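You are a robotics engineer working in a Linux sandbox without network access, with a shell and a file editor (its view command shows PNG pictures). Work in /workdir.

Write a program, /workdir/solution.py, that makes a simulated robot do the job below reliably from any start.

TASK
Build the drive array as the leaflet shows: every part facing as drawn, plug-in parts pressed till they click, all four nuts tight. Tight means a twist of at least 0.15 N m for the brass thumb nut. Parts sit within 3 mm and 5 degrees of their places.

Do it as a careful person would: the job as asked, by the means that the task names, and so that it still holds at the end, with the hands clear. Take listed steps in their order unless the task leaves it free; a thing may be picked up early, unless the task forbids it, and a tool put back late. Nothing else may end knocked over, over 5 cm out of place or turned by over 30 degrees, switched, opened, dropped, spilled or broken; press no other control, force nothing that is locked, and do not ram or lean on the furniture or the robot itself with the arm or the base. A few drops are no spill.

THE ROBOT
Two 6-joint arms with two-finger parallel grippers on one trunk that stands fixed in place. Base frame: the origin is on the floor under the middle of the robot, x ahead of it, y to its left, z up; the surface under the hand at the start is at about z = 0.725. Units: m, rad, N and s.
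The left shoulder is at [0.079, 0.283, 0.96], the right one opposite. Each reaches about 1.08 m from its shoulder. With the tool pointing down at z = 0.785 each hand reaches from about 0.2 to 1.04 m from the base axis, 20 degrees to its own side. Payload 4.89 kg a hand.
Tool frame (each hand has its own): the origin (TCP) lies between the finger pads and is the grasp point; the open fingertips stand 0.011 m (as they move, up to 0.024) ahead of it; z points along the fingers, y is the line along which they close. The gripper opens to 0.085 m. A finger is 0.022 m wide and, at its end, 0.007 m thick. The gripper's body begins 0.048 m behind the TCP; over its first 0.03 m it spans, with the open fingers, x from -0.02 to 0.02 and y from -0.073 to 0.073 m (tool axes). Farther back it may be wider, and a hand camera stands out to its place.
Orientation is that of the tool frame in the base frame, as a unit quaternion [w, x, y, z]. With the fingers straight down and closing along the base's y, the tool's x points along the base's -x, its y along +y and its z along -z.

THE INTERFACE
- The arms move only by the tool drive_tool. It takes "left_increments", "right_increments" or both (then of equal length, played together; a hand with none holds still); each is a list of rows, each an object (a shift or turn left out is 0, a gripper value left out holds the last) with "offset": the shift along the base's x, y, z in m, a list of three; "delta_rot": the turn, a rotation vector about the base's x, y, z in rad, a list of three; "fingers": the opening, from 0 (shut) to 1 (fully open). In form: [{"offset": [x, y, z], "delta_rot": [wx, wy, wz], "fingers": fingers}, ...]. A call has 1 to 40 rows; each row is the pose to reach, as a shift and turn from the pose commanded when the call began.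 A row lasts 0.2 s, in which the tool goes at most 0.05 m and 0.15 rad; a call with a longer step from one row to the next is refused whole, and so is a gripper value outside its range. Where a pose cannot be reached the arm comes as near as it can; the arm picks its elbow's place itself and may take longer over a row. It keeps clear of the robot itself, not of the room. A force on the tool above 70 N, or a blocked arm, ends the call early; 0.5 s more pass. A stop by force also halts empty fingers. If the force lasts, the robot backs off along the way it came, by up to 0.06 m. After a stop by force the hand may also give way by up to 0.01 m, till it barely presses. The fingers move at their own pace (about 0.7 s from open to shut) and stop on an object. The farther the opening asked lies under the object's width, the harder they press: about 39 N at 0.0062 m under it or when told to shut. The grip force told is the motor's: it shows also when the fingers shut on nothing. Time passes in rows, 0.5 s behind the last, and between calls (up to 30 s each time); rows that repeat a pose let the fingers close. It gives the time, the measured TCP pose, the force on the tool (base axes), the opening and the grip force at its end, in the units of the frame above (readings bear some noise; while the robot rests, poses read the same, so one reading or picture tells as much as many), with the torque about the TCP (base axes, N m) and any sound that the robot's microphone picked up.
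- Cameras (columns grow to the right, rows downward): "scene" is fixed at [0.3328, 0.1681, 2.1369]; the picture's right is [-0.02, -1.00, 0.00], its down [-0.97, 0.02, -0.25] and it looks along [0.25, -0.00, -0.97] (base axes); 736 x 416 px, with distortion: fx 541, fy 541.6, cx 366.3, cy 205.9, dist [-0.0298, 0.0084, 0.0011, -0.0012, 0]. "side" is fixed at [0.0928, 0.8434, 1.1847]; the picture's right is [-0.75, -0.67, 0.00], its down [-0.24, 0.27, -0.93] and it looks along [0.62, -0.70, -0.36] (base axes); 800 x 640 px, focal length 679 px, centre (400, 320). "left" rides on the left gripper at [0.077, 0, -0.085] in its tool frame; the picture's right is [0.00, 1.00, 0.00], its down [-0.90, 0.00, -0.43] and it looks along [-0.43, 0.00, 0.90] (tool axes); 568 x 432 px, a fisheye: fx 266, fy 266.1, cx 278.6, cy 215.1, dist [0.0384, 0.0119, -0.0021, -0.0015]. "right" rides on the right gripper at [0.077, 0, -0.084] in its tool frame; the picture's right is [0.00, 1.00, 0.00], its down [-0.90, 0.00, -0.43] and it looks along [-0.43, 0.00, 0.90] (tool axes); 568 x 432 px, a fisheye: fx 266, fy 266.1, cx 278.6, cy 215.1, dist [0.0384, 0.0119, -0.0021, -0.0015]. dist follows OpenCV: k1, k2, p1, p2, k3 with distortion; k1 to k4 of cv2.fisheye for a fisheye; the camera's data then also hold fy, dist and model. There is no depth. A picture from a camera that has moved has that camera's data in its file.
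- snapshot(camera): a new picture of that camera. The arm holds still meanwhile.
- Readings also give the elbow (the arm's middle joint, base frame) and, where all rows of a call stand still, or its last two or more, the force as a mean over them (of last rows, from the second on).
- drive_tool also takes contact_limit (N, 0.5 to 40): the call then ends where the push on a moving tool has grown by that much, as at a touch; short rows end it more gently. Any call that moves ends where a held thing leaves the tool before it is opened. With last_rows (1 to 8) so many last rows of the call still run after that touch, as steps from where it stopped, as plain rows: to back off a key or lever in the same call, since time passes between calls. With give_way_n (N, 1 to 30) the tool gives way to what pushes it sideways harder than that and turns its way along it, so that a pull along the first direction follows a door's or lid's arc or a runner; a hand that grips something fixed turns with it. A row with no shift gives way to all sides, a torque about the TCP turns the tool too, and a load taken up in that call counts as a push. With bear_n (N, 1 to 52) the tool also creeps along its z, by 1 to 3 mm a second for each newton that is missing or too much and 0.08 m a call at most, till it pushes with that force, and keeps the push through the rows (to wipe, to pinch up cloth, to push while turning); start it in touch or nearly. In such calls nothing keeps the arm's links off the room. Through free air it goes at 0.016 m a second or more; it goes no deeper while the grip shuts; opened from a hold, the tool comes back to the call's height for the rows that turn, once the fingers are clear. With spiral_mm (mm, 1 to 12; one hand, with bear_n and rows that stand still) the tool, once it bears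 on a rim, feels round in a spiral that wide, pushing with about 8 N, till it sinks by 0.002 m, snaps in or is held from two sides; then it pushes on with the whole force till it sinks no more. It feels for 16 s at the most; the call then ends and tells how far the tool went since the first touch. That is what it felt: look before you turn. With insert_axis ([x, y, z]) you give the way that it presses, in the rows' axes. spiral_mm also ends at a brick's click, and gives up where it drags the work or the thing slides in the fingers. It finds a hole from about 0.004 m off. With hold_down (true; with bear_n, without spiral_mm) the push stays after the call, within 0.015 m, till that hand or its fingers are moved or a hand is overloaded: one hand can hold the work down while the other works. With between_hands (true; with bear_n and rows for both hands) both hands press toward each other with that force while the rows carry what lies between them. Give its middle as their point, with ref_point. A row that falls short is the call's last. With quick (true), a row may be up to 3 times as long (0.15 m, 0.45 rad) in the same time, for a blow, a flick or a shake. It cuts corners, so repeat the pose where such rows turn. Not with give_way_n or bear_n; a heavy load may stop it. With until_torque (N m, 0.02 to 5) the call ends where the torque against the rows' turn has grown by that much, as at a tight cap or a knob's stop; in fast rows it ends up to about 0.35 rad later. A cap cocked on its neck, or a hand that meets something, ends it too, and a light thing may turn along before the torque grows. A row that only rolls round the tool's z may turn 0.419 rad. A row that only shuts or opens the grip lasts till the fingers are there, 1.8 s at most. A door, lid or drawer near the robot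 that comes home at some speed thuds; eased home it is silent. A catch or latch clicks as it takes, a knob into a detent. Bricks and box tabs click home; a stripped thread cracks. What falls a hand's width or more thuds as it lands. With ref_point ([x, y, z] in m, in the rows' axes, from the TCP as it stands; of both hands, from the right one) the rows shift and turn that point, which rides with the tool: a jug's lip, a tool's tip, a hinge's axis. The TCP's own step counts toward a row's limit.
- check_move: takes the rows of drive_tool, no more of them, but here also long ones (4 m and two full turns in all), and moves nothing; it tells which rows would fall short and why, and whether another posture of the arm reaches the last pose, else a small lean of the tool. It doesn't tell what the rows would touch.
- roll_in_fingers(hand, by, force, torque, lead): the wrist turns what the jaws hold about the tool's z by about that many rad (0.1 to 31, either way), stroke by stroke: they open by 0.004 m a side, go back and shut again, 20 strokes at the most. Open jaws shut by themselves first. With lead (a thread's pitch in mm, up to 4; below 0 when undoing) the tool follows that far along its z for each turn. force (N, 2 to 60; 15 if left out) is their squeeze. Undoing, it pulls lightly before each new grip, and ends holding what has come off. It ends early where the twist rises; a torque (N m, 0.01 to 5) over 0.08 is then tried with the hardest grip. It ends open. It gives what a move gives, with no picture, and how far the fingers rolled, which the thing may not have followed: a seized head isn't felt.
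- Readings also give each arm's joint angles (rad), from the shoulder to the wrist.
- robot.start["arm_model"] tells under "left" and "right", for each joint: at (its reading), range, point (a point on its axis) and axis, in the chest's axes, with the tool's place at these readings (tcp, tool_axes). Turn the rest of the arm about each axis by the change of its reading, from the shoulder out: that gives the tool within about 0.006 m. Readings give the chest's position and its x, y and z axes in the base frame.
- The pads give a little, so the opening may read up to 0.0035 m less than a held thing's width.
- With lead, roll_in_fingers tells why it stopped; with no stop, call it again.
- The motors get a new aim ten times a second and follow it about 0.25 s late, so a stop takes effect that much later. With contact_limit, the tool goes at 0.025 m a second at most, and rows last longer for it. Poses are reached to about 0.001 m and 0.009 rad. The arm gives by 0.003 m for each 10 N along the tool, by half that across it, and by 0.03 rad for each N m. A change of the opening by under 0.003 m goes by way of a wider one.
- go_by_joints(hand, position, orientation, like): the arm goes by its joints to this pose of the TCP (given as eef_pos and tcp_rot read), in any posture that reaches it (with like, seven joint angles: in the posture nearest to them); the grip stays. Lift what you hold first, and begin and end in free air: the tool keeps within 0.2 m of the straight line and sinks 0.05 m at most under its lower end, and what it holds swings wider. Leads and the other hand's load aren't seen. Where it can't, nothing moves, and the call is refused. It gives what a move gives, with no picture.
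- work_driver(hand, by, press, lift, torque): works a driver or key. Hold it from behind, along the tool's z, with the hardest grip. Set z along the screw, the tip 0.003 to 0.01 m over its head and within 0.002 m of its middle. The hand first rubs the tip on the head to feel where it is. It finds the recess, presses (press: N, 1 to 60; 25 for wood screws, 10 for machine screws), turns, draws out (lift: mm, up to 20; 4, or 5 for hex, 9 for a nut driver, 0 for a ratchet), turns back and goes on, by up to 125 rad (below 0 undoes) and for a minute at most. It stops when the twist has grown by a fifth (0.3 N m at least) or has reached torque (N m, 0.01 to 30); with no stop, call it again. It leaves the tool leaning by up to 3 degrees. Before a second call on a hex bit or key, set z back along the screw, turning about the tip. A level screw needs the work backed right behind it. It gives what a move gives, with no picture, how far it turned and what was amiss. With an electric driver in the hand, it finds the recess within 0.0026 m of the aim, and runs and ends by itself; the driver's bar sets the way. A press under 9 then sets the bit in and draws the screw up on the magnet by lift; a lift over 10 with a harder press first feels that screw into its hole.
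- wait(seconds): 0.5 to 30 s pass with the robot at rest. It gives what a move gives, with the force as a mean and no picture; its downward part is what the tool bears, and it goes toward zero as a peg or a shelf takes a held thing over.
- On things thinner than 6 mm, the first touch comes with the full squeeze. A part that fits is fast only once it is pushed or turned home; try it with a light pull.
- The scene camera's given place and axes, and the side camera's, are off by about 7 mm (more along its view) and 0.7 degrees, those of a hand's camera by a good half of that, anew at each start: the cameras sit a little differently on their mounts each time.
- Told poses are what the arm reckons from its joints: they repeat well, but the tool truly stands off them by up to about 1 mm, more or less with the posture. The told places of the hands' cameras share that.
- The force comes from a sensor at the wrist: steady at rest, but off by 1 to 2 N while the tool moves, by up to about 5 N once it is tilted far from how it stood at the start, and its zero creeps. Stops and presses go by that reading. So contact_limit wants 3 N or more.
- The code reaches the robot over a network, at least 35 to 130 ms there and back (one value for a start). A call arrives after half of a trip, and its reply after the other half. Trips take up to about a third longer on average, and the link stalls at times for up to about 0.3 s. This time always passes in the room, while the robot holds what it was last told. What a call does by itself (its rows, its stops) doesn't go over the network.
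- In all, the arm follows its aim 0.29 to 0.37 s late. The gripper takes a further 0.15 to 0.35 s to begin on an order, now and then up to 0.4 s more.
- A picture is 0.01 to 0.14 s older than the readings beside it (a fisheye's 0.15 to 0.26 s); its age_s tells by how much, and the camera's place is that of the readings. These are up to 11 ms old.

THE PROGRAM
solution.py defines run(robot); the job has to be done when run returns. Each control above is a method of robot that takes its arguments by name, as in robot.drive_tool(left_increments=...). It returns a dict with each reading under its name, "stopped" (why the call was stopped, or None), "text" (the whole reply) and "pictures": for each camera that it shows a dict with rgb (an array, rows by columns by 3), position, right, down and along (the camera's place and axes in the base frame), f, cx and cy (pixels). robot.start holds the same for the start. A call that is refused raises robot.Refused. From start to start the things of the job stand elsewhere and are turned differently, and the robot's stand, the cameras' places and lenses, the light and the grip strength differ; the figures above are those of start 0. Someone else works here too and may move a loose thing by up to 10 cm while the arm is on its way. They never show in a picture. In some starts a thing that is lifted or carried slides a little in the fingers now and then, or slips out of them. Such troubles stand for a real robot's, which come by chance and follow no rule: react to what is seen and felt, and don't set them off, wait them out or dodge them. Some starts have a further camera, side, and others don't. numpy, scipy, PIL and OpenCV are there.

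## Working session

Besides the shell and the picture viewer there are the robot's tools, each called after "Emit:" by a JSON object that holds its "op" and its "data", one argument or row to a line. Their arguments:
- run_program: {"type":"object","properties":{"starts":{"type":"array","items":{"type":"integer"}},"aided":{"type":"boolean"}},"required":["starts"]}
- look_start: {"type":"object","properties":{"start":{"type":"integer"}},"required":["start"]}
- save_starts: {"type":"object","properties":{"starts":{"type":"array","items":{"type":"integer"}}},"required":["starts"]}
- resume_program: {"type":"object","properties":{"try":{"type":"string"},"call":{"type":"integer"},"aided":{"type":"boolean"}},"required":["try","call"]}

Start 0 reads:
time_s: 0.0
left_eef_pos: [0.659, 0.3673, 1.0573]
left_tcp_rot: [0.0, 0.001, 1.0, 0.0]
left_wrist_force: [0.0, 0.0, 0.0]
left_torque: [0.0, 0.0, 0.0]
left_opening: 0.0853
left_grasp_force: 0.0
left_joint angles: [-0.138, 0.241, 0.0, 1.52, 1.759, 1.571, -0.138]
left_elbow: [0.1609, 0.4269, 1.3732]
right_eef_pos: [0.6567, -0.2224, 0.9738]
right_tcp_rot: [0.0, 0.001, 1.0, 0.0]
right_wrist_force: [0.0, 0.0, 0.0]
right_torque: [0.0, 0.0, 0.0]
right_opening: 0.0853
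right_grasp_force: 0.2
right_joint angles: [0.105, 0.358, 0.0, 1.583, 1.943, 1.571, 0.106]
right_elbow: [0.207, -0.397, 1.358]
chest position: [-0.0001, 0.0001, 0.9601]
chest axes: [[1.0, -0.0004, 0.0], [0.0004, 1.0, 0.0], [0.0, 0.0, 1.0]]
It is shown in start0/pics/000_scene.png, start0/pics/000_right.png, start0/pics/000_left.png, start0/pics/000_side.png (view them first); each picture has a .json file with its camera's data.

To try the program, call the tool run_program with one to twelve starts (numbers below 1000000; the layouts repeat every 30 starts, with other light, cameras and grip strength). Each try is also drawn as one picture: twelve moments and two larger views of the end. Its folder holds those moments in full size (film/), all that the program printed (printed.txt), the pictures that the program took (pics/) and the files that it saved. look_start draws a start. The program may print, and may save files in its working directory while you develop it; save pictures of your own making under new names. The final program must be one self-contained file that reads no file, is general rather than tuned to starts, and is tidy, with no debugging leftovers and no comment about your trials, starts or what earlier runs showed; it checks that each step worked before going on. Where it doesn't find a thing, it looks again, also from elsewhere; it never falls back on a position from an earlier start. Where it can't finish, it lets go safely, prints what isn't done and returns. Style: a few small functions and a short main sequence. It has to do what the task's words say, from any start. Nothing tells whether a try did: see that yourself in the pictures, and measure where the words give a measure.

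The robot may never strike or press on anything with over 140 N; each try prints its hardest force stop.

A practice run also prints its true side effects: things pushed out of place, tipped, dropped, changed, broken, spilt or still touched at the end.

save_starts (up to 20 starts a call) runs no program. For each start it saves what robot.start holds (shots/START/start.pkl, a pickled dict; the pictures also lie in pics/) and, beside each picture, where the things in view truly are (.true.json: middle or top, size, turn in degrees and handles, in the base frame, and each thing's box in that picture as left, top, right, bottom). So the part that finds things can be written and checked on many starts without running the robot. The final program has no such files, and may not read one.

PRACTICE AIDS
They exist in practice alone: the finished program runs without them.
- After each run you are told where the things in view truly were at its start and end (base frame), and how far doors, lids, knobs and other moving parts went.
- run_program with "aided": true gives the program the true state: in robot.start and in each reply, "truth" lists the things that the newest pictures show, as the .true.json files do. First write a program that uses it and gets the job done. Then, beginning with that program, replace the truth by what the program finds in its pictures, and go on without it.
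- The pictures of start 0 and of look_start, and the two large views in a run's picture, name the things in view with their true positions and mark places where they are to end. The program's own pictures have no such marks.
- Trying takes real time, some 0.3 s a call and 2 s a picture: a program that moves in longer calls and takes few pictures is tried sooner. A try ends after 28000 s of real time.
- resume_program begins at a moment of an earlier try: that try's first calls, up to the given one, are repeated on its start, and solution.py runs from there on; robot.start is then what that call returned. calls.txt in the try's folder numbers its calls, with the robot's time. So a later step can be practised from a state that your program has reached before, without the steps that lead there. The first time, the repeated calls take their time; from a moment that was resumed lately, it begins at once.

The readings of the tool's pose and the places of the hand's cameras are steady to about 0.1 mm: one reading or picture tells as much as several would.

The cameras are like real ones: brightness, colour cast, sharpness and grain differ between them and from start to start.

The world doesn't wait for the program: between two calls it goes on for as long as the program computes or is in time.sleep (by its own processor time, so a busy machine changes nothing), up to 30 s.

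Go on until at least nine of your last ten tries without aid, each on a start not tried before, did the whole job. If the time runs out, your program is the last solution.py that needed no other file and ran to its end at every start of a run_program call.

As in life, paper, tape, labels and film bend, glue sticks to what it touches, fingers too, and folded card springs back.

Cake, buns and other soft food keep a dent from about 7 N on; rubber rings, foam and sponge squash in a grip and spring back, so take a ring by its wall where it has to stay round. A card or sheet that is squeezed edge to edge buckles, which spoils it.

```bash
cd /workdir; ls -laR . | head -60; for f in start0/pics/*.json; do echo $f; cat $f; echo; done; nproc; free -g; python3 -c "import sys,numpy,scipy,cv2,PIL; print(sys.version,numpy.__version__,scipy.__version__,cv2.__version__,PIL.__version__)"
```

```text
.:
total 16
drwxr-xr-x  4 agent agent 4096 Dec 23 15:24 .
drwxr-xr-x 22 root  root  4096 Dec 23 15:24 ..
drwxr-xr-x  2 agent agent 4096 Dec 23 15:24 pics
drwxr-xr-x  3 agent agent 4096 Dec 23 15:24 start0

./pics:
total 8
drwxr-xr-x 2 agent agent 4096 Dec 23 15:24 .
drwxr-xr-x 4 agent agent 4096 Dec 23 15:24 ..

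./start0:
total 12
drwxr-xr-x 3 agent agent 4096 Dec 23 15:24 .
drwxr-xr-x 4 agent agent 4096 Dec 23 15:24 ..
drwxr-xr-x 2 agent agent 4096 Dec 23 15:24 pics

./start0/pics:
total 2024
drwxr-xr-x 2 agent agent   4096 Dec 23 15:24 .
drwxr-xr-x 3 agent agent   4096 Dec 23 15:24 ..
-rw-r--r-- 1 agent agent    274 Jan  1  1970 000_left.json
-rw-r--r-- 1 agent agent 389067 Jan  1  1970 000_left.png
-rw-r--r-- 1 agent agent    273 Jan  1  1970 000_right.json
-rw-r--r-- 1 agent agent 363597 Jan  1  1970 000_right.png
-rw-r--r-- 1 agent agent    278 Jan  1  1970 000_scene.json
-rw-r--r-- 1 agent agent 450998 Jan  1  1970 000_scene.png
-rw-r--r-- 1 agent agent    197 Jan  1  1970 000_side.json
-rw-r--r-- 1 agent agent 838562 Jan  1  1970 000_side.png
start0/pics/000_left.json
{"position": [0.5826, 0.3672, 1.1407], "right": [0.0025, 1.0, -0.0012], "down": [0.9028, -0.0018, 0.4301], "along": [0.4301, -0.0022, -0.9028], "f": 266.0, "cx": 278.6, "cy": 215.1, "fy": 266.1, "dist": [0.0384, 0.0119, -0.0021, -0.0015], "model": "fisheye", "age_s": 0.195}
start0/pics/000_right.json
{"position": [0.5807, -0.2226, 1.0581], "right": [0.002, 1.0, -0.001], "down": [0.9026, -0.0014, 0.4306], "along": [0.4306, -0.0017, -0.9026], "f": 266.0, "cx": 278.6, "cy": 215.1, "fy": 266.1, "dist": [0.0384, 0.0119, -0.0021, -0.0015], "model": "fisheye", "age_s": 0.182}
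start0/pics/000_scene.json
{"position": [0.3328, 0.1681, 2.1369], "right": [-0.0197, -0.9998, 0.0], "down": [-0.9685, 0.0191, -0.2484], "along": [0.2483, -0.0049, -0.9687], "f": 541.0, "cx": 366.3, "cy": 205.9, "fy": 541.6, "dist": [-0.0298, 0.0084, 0.0011, -0.0012, 0], "model": "radial", "age_s": 0.043}
start0/pics/000_side.json
{"position": [0.0928, 0.8434, 1.1847], "right": [-0.7456, -0.6664, 0.0], "down": [-0.238, 0.2663, -0.934], "along": [0.6224, -0.6964, -0.3572], "f": 679.2, "cx": 400.0, "cy": 320.0, "age_s": 0.021}
2
               total        used        free      shared  buff/cache   available
Mem:               3           0           3           0           0           3
Swap:              0           0           0
3.13.15 (main, Aug  5 2026, 12:25:43) [GCC 15.3.0] 2.3.5 1.16.1 4.12.0 12.3.0
```

View /workdir/start0/pics/000_scene.png

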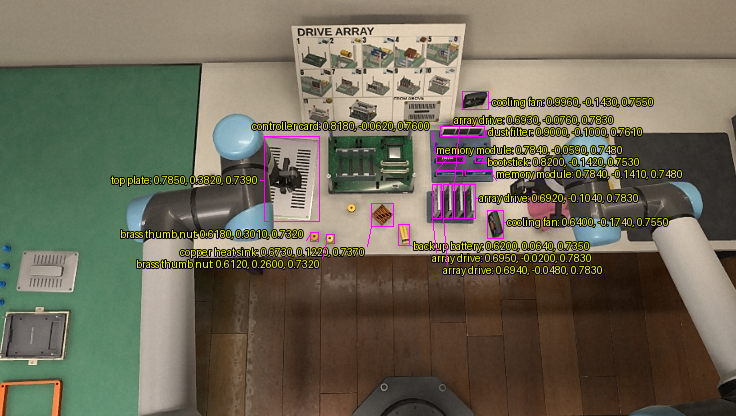

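View /workdir/start0/pics/000_right.png

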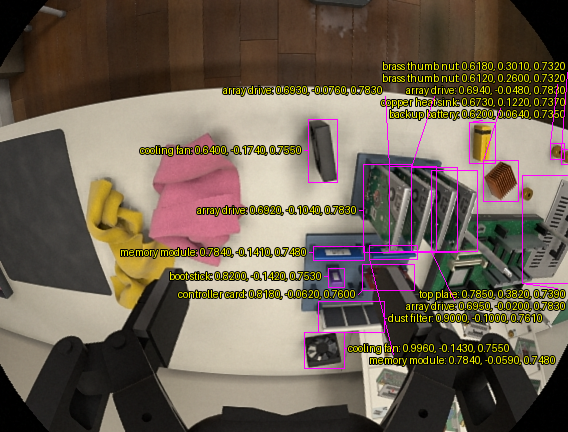

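View /workdir/start0/pics/000_left.png

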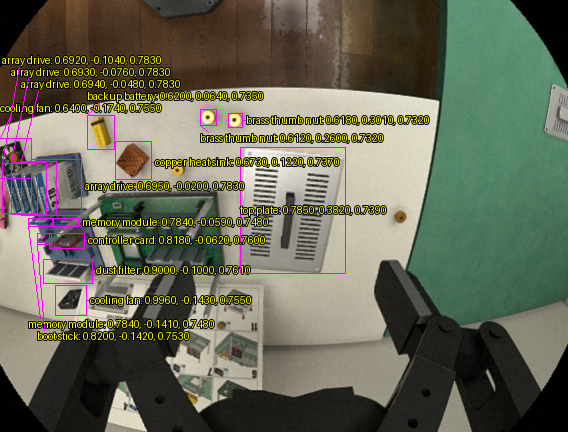

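View /workdir/start0/pics/000_side.png

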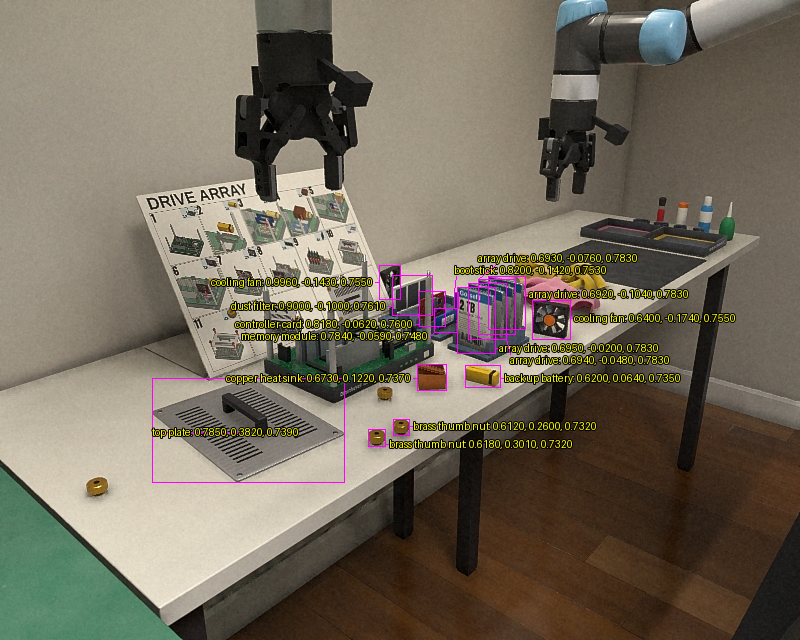

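Emit:
{"op": "save_starts", "data": {
  "starts": [0,1,2,3,4,5,6,7,8,9,10,11,12,13,14,15,16,17,18,19]
}}

```text
shots/0: start.pkl, pics/000_scene.true.json, pics/000_right.true.json, pics/000_left.true.json, pics/000_side.true.json
shots/1: start.pkl, pics/000_scene.true.json, pics/000_right.true.json, pics/000_left.true.json, pics/000_side.true.json
shots/2: start.pkl, pics/000_scene.true.json, pics/000_right.true.json, pics/000_left.true.json, pics/000_side.true.json
shots/3: start.pkl, pics/000_scene.true.json, pics/000_right.true.json, pics/000_left.true.json, pics/000_side.true.json
shots/4: start.pkl, pics/000_scene.true.json, pics/000_right.true.json, pics/000_left.true.json, pics/000_side.true.json
shots/5: start.pkl, pics/000_scene.true.json, pics/000_right.true.json, pics/000_left.true.json, pics/000_side.true.json
shots/6: start.pkl, pics/000_scene.true.json, pics/000_right.true.json, pics/000_left.true.json, pics/000_side.true.json
shots/7: start.pkl, pics/000_scene.true.json, pics/000_right.true.json, pics/000_left.true.json, pics/000_side.true.json
shots/8: start.pkl, pics/000_scene.true.json, pics/000_right.true.json, pics/000_left.true.json, pics/000_side.true.json
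shots/9: start.pkl, pics/000_scene.true.json, pics/000_right.true.json, pics/000_left.true.json, pics/000_side.true.json
shots/10: start.pkl, pics/000_scene.true.json, pics/000_right.true.json, pics/000_left.true.json, pics/000_side.true.json
shots/11: start.pkl, pics/000_scene.true.json, pics/000_right.true.json, pics/000_left.true.json, pics/000_side.true.json
shots/12: start.pkl, pics/000_scene.true.json, pics/000_right.true.json, pics/000_left.true.json, pics/000_side.true.json
shots/13: start.pkl, pics/000_scene.true.json, pics/000_right.true.json, pics/000_left.true.json, pics/000_side.true.json
shots/14: start.pkl, pics/000_scene.true.json, pics/000_right.true.json, pics/000_left.true.json, pics/000_side.true.json
shots/15: start.pkl, pics/000_scene.true.json, pics/000_right.true.json, pics/000_left.true.json, pics/000_side.true.json
shots/16: start.pkl, pics/000_scene.true.json, pics/000_right.true.json, pics/000_left.true.json, pics/000_side.true.json
shots/17: start.pkl, pics/000_scene.true.json, pics/000_right.true.json, pics/000_left.true.json, pics/000_side.true.json
shots/18: start.pkl, pics/000_scene.true.json, pics/000_right.true.json, pics/000_left.true.json, pics/000_side.true.json
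shots/19: start.pkl, pics/000_scene.true.json, pics/000_right.true.json, pics/000_left.true.json, pics/000_side.true.json
```

Emit:
{"op": "save_starts", "data": {
  "starts": [20,21,22,23,24,25,26,27,28,29]
}}

```text
shots/20: start.pkl, pics/000_scene.true.json, pics/000_right.true.json, pics/000_left.true.json, pics/000_side.true.json
shots/21: start.pkl, pics/000_scene.true.json, pics/000_right.true.json, pics/000_left.true.json, pics/000_side.true.json
shots/22: start.pkl, pics/000_scene.true.json, pics/000_right.true.json, pics/000_left.true.json, pics/000_side.true.json
shots/23: start.pkl, pics/000_scene.true.json, pics/000_right.true.json, pics/000_left.true.json, pics/000_side.true.json
shots/24: start.pkl, pics/000_scene.true.json, pics/000_right.true.json, pics/000_left.true.json, pics/000_side.true.json
shots/25: start.pkl, pics/000_scene.true.json, pics/000_right.true.json, pics/000_left.true.json, pics/000_side.true.json
shots/26: start.pkl, pics/000_scene.true.json, pics/000_right.true.json, pics/000_left.true.json, pics/000_side.true.json
shots/27: start.pkl, pics/000_scene.true.json, pics/000_right.true.json, pics/000_left.true.json, pics/000_side.true.json
shots/28: start.pkl, pics/000_scene.true.json, pics/000_right.true.json, pics/000_left.true.json, pics/000_side.true.json
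shots/29: start.pkl, pics/000_scene.true.json, pics/000_right.true.json, pics/000_left.true.json, pics/000_side.true.json
```

```bash
cd /workdir; ls -R shots/0; cat shots/0/pics/000_scene.true.json; python3 -c "
import pickle
s=pickle.load(open('shots/0/start.pkl','rb'))
for k,v in s.items():
    if k=='pictures':
        for c,p in v.items(): print(c,{a:(b if a!='rgb' else b.shape) for a,b in p.items()})
    else: print(k,v)
"
```

```text
shots/0:
pics
start.pkl

shots/0/pics:
000_left.json
000_left.png
000_left.true.json
000_right.json
000_right.png
000_right.true.json
000_scene.json
000_scene.png
000_scene.true.json
000_side.json
000_side.png
000_side.true.json
{"time_s": 0.0, "things": [{"name": "cooling fan", "centre": [0.64, -0.174, 0.755], "size": [0.06, 0.015, 0.06], "yaw": -168.0, "tilt": 0, "foot_top_z": [0.725, 0.785], "box": [487, 210, 503, 238]}, {"name": "cooling fan", "centre": [0.996, -0.143, 0.755], "size": [0.06, 0.015, 0.06], "yaw": 102.0, "tilt": 0, "foot_top_z": [0.725, 0.785], "box": [462, 91, 488, 109]}, {"name": "dust filter", "centre": [0.9, -0.1, 0.761], "size": [0.112, 0.006, 0.056], "yaw": -90.0, "tilt": 0, "foot_top_z": [0.733, 0.789], "box": [440, 126, 484, 136]}, {"name": "top plate", "centre": [0.785, 0.382, 0.739], "size": [0.23, 0.16, 0.028], "yaw": -6.0, "tilt": 0, "foot_top_z": [0.725, 0.753], "box": [264, 136, 319, 221]}, {"name": "backup battery", "centre": [0.62, 0.064, 0.735], "size": [0.05, 0.018, 0.02], "yaw": -170.0, "tilt": 0, "foot_top_z": [0.725, 0.745], "box": [398, 224, 409, 245]}, {"name": "memory module", "centre": [0.784, -0.059, 0.748], "size": [0.068, 0.004, 0.03], "yaw": -90.0, "tilt": 0, "foot_top_z": [0.733, 0.763], "box": [436, 170, 462, 175]}, {"name": "memory module", "centre": [0.784, -0.141, 0.748], "size":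 [0.068, 0.004, 0.03], "yaw": -90.0, "tilt": 0, "foot_top_z": [0.733, 0.763], "box": [465, 170, 492, 175]}, {"name": "copper heat sink", "centre": [0.673, 0.122, 0.737], "size": [0.04, 0.04, 0.024], "yaw": 135.0, "tilt": 0, "foot_top_z": [0.725, 0.749], "box": [371, 203, 393, 226]}, {"name": "boot stick", "centre": [0.82, -0.142, 0.753], "size": [0.017, 0.008, 0.041], "yaw": -90.0, "tilt": 0, "foot_top_z": [0.733, 0.774], "box": [475, 156, 483, 162]}, {"name": "controller card", "centre": [0.818, -0.062, 0.76], "size": [0.07, 0.009, 0.054], "yaw": -90.0, "tilt": 2, "foot_top_z": [0.733, 0.787], "box": [436, 156, 464, 162]}, {"name": "array drive", "centre": [0.695, -0.02, 0.783], "size": [0.01, 0.07, 0.1], "yaw": -92.0, "tilt": 0, "foot_top_z": [0.733, 0.833], "box": [432, 184, 441, 218]}, {"name": "array drive", "centre": [0.694, -0.048, 0.783], "size": [0.01, 0.07, 0.1], "yaw": -92.0, "tilt": 0, "foot_top_z": [0.733, 0.833], "box": [443, 184, 452, 218]}, {"name": "array drive", "centre": [0.693, -0.076, 0.783], "size": [0.01, 0.07, 0.1], "yaw": -92.0, "tilt": 0, "foot_top_z": [0.733, 0.833], "box": [454, 184, 464, 218]}, {"name": "array drive", "centre": [0.692, -0.104, 0.783], "size": [0.01, 0.07, 0.1], "yaw": -92.0, "tilt": 0, "foot_top_z": [0.733, 0.833], "box": [464, 184, 475, 218]}, {"name": "brass thumb nut", "centre": [0.612, 0.26, 0.732], "size": [0.022, 0.022, 0.014], "yaw": 173.0, "tilt": 0, "foot_top_z": [0.725, 0.739], "box": [326, 234, 334, 243]}, {"name": "brass thumb nut", "centre": [0.618, 0.301, 0.732], "size": [0.022, 0.022, 0.014], "yaw": -83.0, "tilt": 0, "foot_top_z": [0.725, 0.739], "box": [310, 232, 318, 241]}]}stopped None
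text time_s: 0.0
left_eef_pos: [0.659, 0.3673, 1.0573]
left_tcp_rot: [0.0, 0.001, 1.0, 0.0]
left_wrist_force: [0.0, 0.0, 0.0]
left_torque: [0.0, 0.0, 0.0]
left_opening: 0.0853
left_grasp_force: 0.0
left_joint angles: [-0.138, 0.241, 0.0, 1.52, 1.759, 1.571, -0.138]
left_elbow: [0.1609, 0.4269, 1.3732]
right_eef_pos: [0.6567, -0.2224, 0.9738]
right_tcp_rot: [0.0, 0.001, 1.0, 0.0]
right_wrist_force: [0.0, 0.0, 0.0]
right_torque: [0.0, 0.0, 0.0]
right_opening: 0.0853
right_grasp_force: 0.2
right_joint angles: [0.105, 0.358, 0.0, 1.583, 1.943, 1.571, 0.106]
right_elbow: [0.207, -0.397, 1.358]
chest position: [-0.0001, 0.0001, 0.9601]
chest axes: [[1.0, -0.0004, 0.0], [0.0004, 1.0, 0.0], [0.0, 0.0, 1.0]]
time_s 0.0
left_eef_pos [0.659, 0.3673, 1.0573]
left_tcp_rot [0.0, 0.001, 1.0, 0.0]
left_wrist_force [0.0, 0.0, 0.0]
left_torque [0.0, 0.0, 0.0]
left_opening 0.0853
left_grasp_force 0.0
left_joint angles [-0.138, 0.241, 0.0, 1.52, 1.759, 1.571, -0.138]
left_elbow [0.1609, 0.4269, 1.3732]
right_eef_pos [0.6567, -0.2224, 0.9738]
right_tcp_rot [0.0, 0.001, 1.0, 0.0]
right_wrist_force [0.0, 0.0, 0.0]
right_torque [0.0, 0.0, 0.0]
right_opening 0.0853
right_grasp_force 0.2
right_joint angles [0.105, 0.358, 0.0, 1.583, 1.943, 1.571, 0.106]
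right_elbow [0.207, -0.397, 1.358]
chest position [-0.0001, 0.0001, 0.9601]
chest axes [[1.0, -0.0004, 0.0], [0.0004, 1.0, 0.0], [0.0, 0.0, 1.0]]
scene {'position': array([0.3328, 0.1681, 2.1369]), 'right': array([-0.0197, -0.9998,  0.    ]), 'down': array([-0.9685,  0.0191, -0.2484]), 'along': array([ 0.2483, -0.0049, -0.9687]), 'f': 541.0, 'cx': 366.3, 'cy': 205.9, 'fy': 541.6, 'dist': array([-0.0298,  0.0084,  0.0011, -0.0012,  0.    ]), 'model': 'radial', 'age_s': 0.043, 'rgb': (416, 736, 3)}
right {'position': array([ 0.5807, -0.2226,  1.0581]), 'right': array([ 0.002,  1.   , -0.001]), 'down': array([ 0.9026, -0.0014,  0.4306]), 'along': array([ 0.4306, -0.0017, -0.9026]), 'f': 266.0, 'cx': 278.6, 'cy': 215.1, 'fy': 266.1, 'dist': array([ 0.0384,  0.0119, -0.0021, -0.0015]), 'model': 'fisheye', 'age_s': 0.182, 'rgb': (432, 568, 3)}
left {'position': array([0.5826, 0.3672, 1.1407]), 'right': array([ 0.0025,  1.    , -0.0012]), 'down': array([ 0.9028, -0.0018,  0.4301]), 'along': array([ 0.4301, -0.0022, -0.9028]), 'f': 266.0, 'cx': 278.6, 'cy': 215.1, 'fy': 266.1, 'dist': array([ 0.0384,  0.0119, -0.0021, -0.0015]), 'model': 'fisheye', 'age_s': 0.195, 'rgb': (432, 568, 3)}
side {'position': array([0.0928, 0.8434, 1.1847]), 'right': array([-0.7456, -0.6664,  0.    ]), 'down': array([-0.238 ,  0.2663, -0.934 ]), 'along': array([ 0.6224, -0.6964, -0.3572]), 'f': 679.2, 'cx': 400.0, 'cy': 320.0, 'age_s': 0.021, 'rgb': (640, 800, 3)}
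arm_model {'left': {'at': [-0.13771, 0.24016, 0.0, 1.51931, 1.75929, 1.57027, -0.13858], 'range': [[-2.96706, 2.96706], [-1.65806, 1.95477], [0.0, 0.0], [0.03491, 2.86234], [-1.15192, 4.76475], [-2.96706, 2.96706], [-3.05433, 3.05433]], 'point': [[0.06, 0.42, 0.0], [0.0789, 0.2833, 0.0], [0.0789, 0.2833, 0.0], [0.1611, 0.4269, 0.4128], [0.5425, 0.4798, 0.3393], [0.5599, 0.354, 0.3393], [0.659, 0.3677, 0.2393]], 'axis': [[0.0, 0.0, -1.0], [-0.1373, 0.9905, 0.0], [0.0, 0.0, 0.0], [-0.1373, 0.9905, 0.0], [0.1373, -0.9905, 0.0], [0.9905, 0.1373, -0.0002], [0.0002, 0.0005, 1.0]], 'slides': [False, False, False, False, False, False, False], 'tcp': [0.6589, 0.3676, 0.0972], 'tool_axes': [[-1.0, 0.0008, 0.0002], [0.0008, 1.0, -0.0005], [-0.0002, -0.0005, -1.0]]}, 'right': {'at': [0.10524, 0.35867, 0.0, 1.58371, 1.94255, 1.5708, 0.10577], 'range': [[-2.96706, 2.96706], [-1.65806, 1.95477], [0.0, 0.0], [0.03491, 2.86234], [-1.15192, 4.76475], [-2.96706, 2.96706], [-3.05433, 3.05433]], 'point': [[0.06, -0.42, 0.0], [0.0455, -0.2828, 0.0], [0.0455, -0.2828, 0.0], [0.2076, -0.3974, 0.398], [0.5709, -0.359, 0.2557], [0.5575, -0.2327, 0.2557], [0.657, -0.2222, 0.1557]], 'axis': [[0.0, 0.0, 1.0], [-0.1051, 0.9945, 0.0], [0.0, 0.0, 0.0], [-0.1051, 0.9945, 0.0], [0.1051, -0.9945, 0.0], [-0.9945, -0.1051, -0.0003], [0.0003, 0.0, -1.0]], 'slides': [False, False, False, False, False, False, False], 'tcp': [0.657, -0.2222, 0.0136], 'tool_axes': [[-1.0, 0.0005, -0.0003], [0.0005, 1.0, 0.0], [0.0003, 0.0, -1.0]]}}
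```

```bash
cd /workdir; mkdir -p v; cat > sheet.py <<'E'
import pickle,sys,numpy as np,cv2
def load(s): return pickle.load(open(f'shots/{s}/start.pkl','rb'))
if __name__=='__main__':
    for k in range(3):
        ims=[]
        for s in range(k*10,k*10+10):
            im=load(s)['pictures']['scene']['rgb']
            im=im[:, :, ::-1].copy(); 
            cv2.putText(im,str(s),(10,30),0,1,(0,0,255),2)
            ims.append(cv2.resize(im,(736,416)))
        cv2.imwrite(f'v/sheet{k}.png',np.vstack([np.hstack(ims[i:i+2]) for i in range(0,10,2)]))
E
python3 sheet.py; python3 -c "
from sheet import *
for s in range(30):
    d=load(s); print(s,{c:(p['rgb'].shape[:2],round(p['f']),p.get('model')) for c,p in d['pictures'].items()}, d['pictures']['scene']['position'], d['left_eef_pos'],d['right_eef_pos'],d['chest position'])
"
```

```text
0 {'scene': ((416, 736), 541, 'radial'), 'right': ((432, 568), 266, 'fisheye'), 'left': ((432, 568), 266, 'fisheye'), 'side': ((640, 800), 679, None)} [0.3328 0.1681 2.1369] [0.659, 0.3673, 1.0573] [0.6567, -0.2224, 0.9738] [-0.0001, 0.0001, 0.9601]
1 {'scene': ((416, 736), 519, 'radial'), 'right': ((432, 568), 266, 'fisheye'), 'left': ((432, 568), 266, 'fisheye'), 'side': ((640, 800), 879, None)} [0.4809 0.1824 1.8564] [0.5728, 0.2813, 1.0017] [0.5327, -0.173, 0.9825] [0.0, 0.0, 0.9601]
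2 {'scene': ((416, 736), 492, 'radial'), 'right': ((432, 568), 266, 'fisheye'), 'left': ((432, 568), 266, 'fisheye'), 'side': ((640, 800), 879, None)} [ 0.393 -0.04   1.756] [0.592, 0.2444, 1.0068] [0.6606, -0.3462, 1.0059] [-0.0001, -0.0001, 0.96]
3 {'scene': ((416, 736), 390, 'radial'), 'right': ((432, 568), 266, 'fisheye'), 'left': ((432, 568), 266, 'fisheye'), 'side': ((640, 800), 675, None)} [ 0.4965 -0.0903  1.7406] [0.6549, 0.3275, 1.0677] [0.5227, -0.2001, 1.0745] [0.0001, 0.0, 0.9601]
4 {'scene': ((416, 736), 461, 'radial'), 'right': ((432, 568), 266, 'fisheye'), 'left': ((432, 568), 266, 'fisheye'), 'side': ((640, 800), 736, None)} [ 0.5877 -0.0623  1.8144] [0.5598, -0.0257, 1.0365] [0.4139, -0.4409, 1.0166] [-0.0001, 0.0, 0.9599]
5 {'scene': ((416, 736), 541, 'radial'), 'right': ((432, 568), 266, 'fisheye'), 'left': ((432, 568), 266, 'fisheye'), 'side': ((640, 800), 814, None)} [0.533  0.2291 1.8647] [0.5322, 0.1771, 1.061] [0.5708, -0.2902, 1.033] [-0.0, 0.0003, 0.9601]
6 {'scene': ((416, 736), 506, 'radial'), 'right': ((432, 568), 266, 'fisheye'), 'left': ((432, 568), 266, 'fisheye'), 'side': ((640, 800), 768, None)} [0.4544 0.1306 1.783 ] [0.6745, 0.2707, 0.9765] [0.6049, -0.2786, 1.05] [0.0001, -0.0, 0.96]
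7 {'scene': ((416, 736), 422, 'radial'), 'right': ((432, 568), 266, 'fisheye'), 'left': ((432, 568), 266, 'fisheye'), 'side': ((640, 800), 735, None)} [0.3295 0.0667 1.7756] [0.6746, 0.2634, 1.0527] [0.7213, -0.3009, 0.9819] [0.0001, 0.0001, 0.96]
8 {'scene': ((416, 736), 534, 'radial'), 'right': ((432, 568), 266, 'fisheye'), 'left': ((432, 568), 266, 'fisheye'), 'side': ((640, 800), 879, None)} [0.4797 0.1814 1.7952] [0.6771, 0.3518, 1.0266] [0.5412, -0.1475, 1.0812] [0.0002, 0.0, 0.9601]
9 {'scene': ((416, 736), 408, 'radial'), 'right': ((432, 568), 266, 'fisheye'), 'left': ((432, 568), 266, 'fisheye'), 'side': ((640, 800), 724, None)} [0.5209 0.1573 1.7663] [0.5332, 0.175, 1.0541] [0.6202, -0.2719, 1.0339] [0.0001, 0.0001, 0.9599]
10 {'scene': ((416, 736), 406, 'radial'), 'right': ((432, 568), 266, 'fisheye'), 'left': ((432, 568), 266, 'fisheye'), 'side': ((640, 800), 716, None)} [ 0.4303 -0.1204  1.7881] [0.6675, 0.2714, 1.0314] [0.5936, -0.3213, 1.0717] [0.0001, 0.0001, 0.9601]
11 {'scene': ((416, 736), 463, 'radial'), 'right': ((432, 568), 266, 'fisheye'), 'left': ((432, 568), 266, 'fisheye'), 'side': ((640, 800), 738, None)} [0.3868 0.1867 1.727 ] [0.6052, 0.465, 1.0032] [0.5543, -0.08, 1.0029] [0.0001, 0.0001, 0.96]
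12 {'scene': ((416, 736), 520, 'radial'), 'right': ((432, 568), 266, 'fisheye'), 'left': ((432, 568), 266, 'fisheye'), 'side': ((640, 800), 879, None)} [0.3204 0.0826 1.7998] [0.7201, 0.3363, 0.9915] [0.5132, -0.2256, 1.043] [0.0002, -0.0001, 0.9599]
13 {'scene': ((416, 736), 427, 'radial'), 'right': ((432, 568), 266, 'fisheye'), 'left': ((432, 568), 266, 'fisheye'), 'side': ((640, 800), 766, None)} [ 0.488  -0.0714  1.8077] [0.686, 0.2826, 0.9888] [0.6369, -0.2568, 1.0439] [0.0001, -0.0002, 0.9601]
14 {'scene': ((416, 736), 452, 'radial'), 'right': ((432, 568), 266, 'fisheye'), 'left': ((432, 568), 266, 'fisheye'), 'side': ((640, 800), 843, None)} [ 8.6670e-01 -1.8000e-03  1.8307e+00] [0.6145, 0.3013, 1.0144] [0.5862, -0.3318, 1.0564] [0.0001, -0.0001, 0.96]
15 {'scene': ((416, 736), 441, 'radial'), 'right': ((432, 568), 266, 'fisheye'), 'left': ((432, 568), 266, 'fisheye'), 'side': ((640, 800), 746, None)} [ 0.5244 -0.0827  1.7323] [0.5492, 0.4324, 1.0661] [0.5596, -0.0279, 0.9846] [0.0, -0.0001, 0.9601]
16 {'scene': ((416, 736), 417, 'radial'), 'right': ((432, 568), 266, 'fisheye'), 'left': ((432, 568), 266, 'fisheye'), 'side': ((640, 800), 653, None)} [ 0.5349 -0.1694  1.7719] [0.5471, 0.1228, 1.0787] [0.5183, -0.2133, 1.0774] [0.0001, 0.0, 0.96]
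17 {'scene': ((416, 736), 541, 'radial'), 'right': ((432, 568), 266, 'fisheye'), 'left': ((432, 568), 266, 'fisheye'), 'side': ((640, 800), 879, None)} [0.8977 0.1452 1.8546] [0.5797, 0.2836, 1.0113] [0.6677, -0.2887, 0.9762] [-0.0001, 0.0002, 0.9599]
18 {'scene': ((416, 736), 451, 'radial'), 'right': ((432, 568), 266, 'fisheye'), 'left': ((432, 568), 266, 'fisheye'), 'side': ((640, 800), 809, None)} [0.745  0.0079 1.8379] [0.5977, 0.2196, 0.9899] [0.6786, -0.3783, 1.0734] [0.0001, 0.0001, 0.9601]
19 {'scene': ((416, 736), 541, 'radial'), 'right': ((432, 568), 266, 'fisheye'), 'left': ((432, 568), 266, 'fisheye'), 'side': ((640, 800), 711, None)} [0.5844 0.0422 1.7754] [0.6009, 0.1739, 1.0008] [0.511, -0.2291, 1.053] [-0.0001, -0.0, 0.96]
20 {'scene': ((416, 736), 541, 'radial'), 'right': ((432, 568), 266, 'fisheye'), 'left': ((432, 568), 266, 'fisheye'), 'side': ((640, 800), 879, None)} [0.299  0.0093 2.1086] [0.7113, 0.3426, 0.9995] [0.5676, -0.2756, 1.0513] [0.0, -0.0002, 0.96]
21 {'scene': ((416, 736), 486, 'radial'), 'right': ((432, 568), 266, 'fisheye'), 'left': ((432, 568), 266, 'fisheye'), 'side': ((640, 800), 748, None)} [0.353  0.1066 1.8112] [0.7004, 0.3621, 1.0168] [0.5147, -0.221, 1.0802] [0.0002, -0.0, 0.9601]
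22 {'scene': ((416, 736), 478, 'radial'), 'right': ((432, 568), 266, 'fisheye'), 'left': ((432, 568), 266, 'fisheye'), 'side': ((640, 800), 825, None)} [ 0.9422 -0.0631  1.8387] [0.5494, 0.1095, 0.9996] [0.6388, -0.4178, 1.0359] [-0.0, -0.0, 0.9601]
23 {'scene': ((416, 736), 446, 'radial'), 'right': ((432, 568), 266, 'fisheye'), 'left': ((432, 568), 266, 'fisheye'), 'side': ((640, 800), 879, None)} [0.4478 0.0362 1.7719] [0.666, 0.3703, 1.0587] [0.6315, -0.239, 1.0429] [-0.0002, -0.0001, 0.9599]
24 {'scene': ((416, 736), 492, 'radial'), 'right': ((432, 568), 266, 'fisheye'), 'left': ((432, 568), 266, 'fisheye'), 'side': ((640, 800), 673, None)} [ 0.4812 -0.0336  1.7421] [0.5432, 0.3411, 1.0134] [0.5503, -0.1072, 1.0585] [-0.0001, 0.0001, 0.9601]
25 {'scene': ((416, 736), 478, 'radial'), 'right': ((432, 568), 266, 'fisheye'), 'left': ((432, 568), 266, 'fisheye'), 'side': ((640, 800), 674, None)} [0.3634 0.0992 1.8118] [0.6829, 0.3534, 1.0718] [0.6368, -0.1919, 1.0227] [0.0, 0.0001, 0.9602]
26 {'scene': ((416, 736), 464, 'radial'), 'right': ((432, 568), 266, 'fisheye'), 'left': ((432, 568), 266, 'fisheye'), 'side': ((640, 800), 879, None)} [ 0.5019 -0.1782  1.7615] [0.5236, 0.3274, 1.046] [0.5521, -0.0956, 1.006] [-0.0, -0.0001, 0.9599]
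27 {'scene': ((416, 736), 434, 'radial'), 'right': ((432, 568), 266, 'fisheye'), 'left': ((432, 568), 266, 'fisheye'), 'side': ((640, 800), 879, None)} [0.6036 0.1907 1.8205] [0.5429, 0.1415, 1.0267] [0.5049, -0.2448, 1.0693] [-0.0001, -0.0, 0.9599]
28 {'scene': ((416, 736), 473, 'radial'), 'right': ((432, 568), 266, 'fisheye'), 'left': ((432, 568), 266, 'fisheye'), 'side': ((640, 800), 771, None)} [0.5412 0.0312 1.8059] [0.569, 0.1945, 1.013] [0.6574, -0.224, 0.9805] [0.0001, -0.0001, 0.9602]
29 {'scene': ((416, 736), 541, 'radial'), 'right': ((432, 568), 266, 'fisheye'), 'left': ((432, 568), 266, 'fisheye'), 'side': ((640, 800), 879, None)} [ 0.3126 -0.1754  2.1438] [0.6494, 0.1655, 1.0392] [0.5911, -0.4058, 1.017] [-0.0001, 0.0, 0.9599]
```

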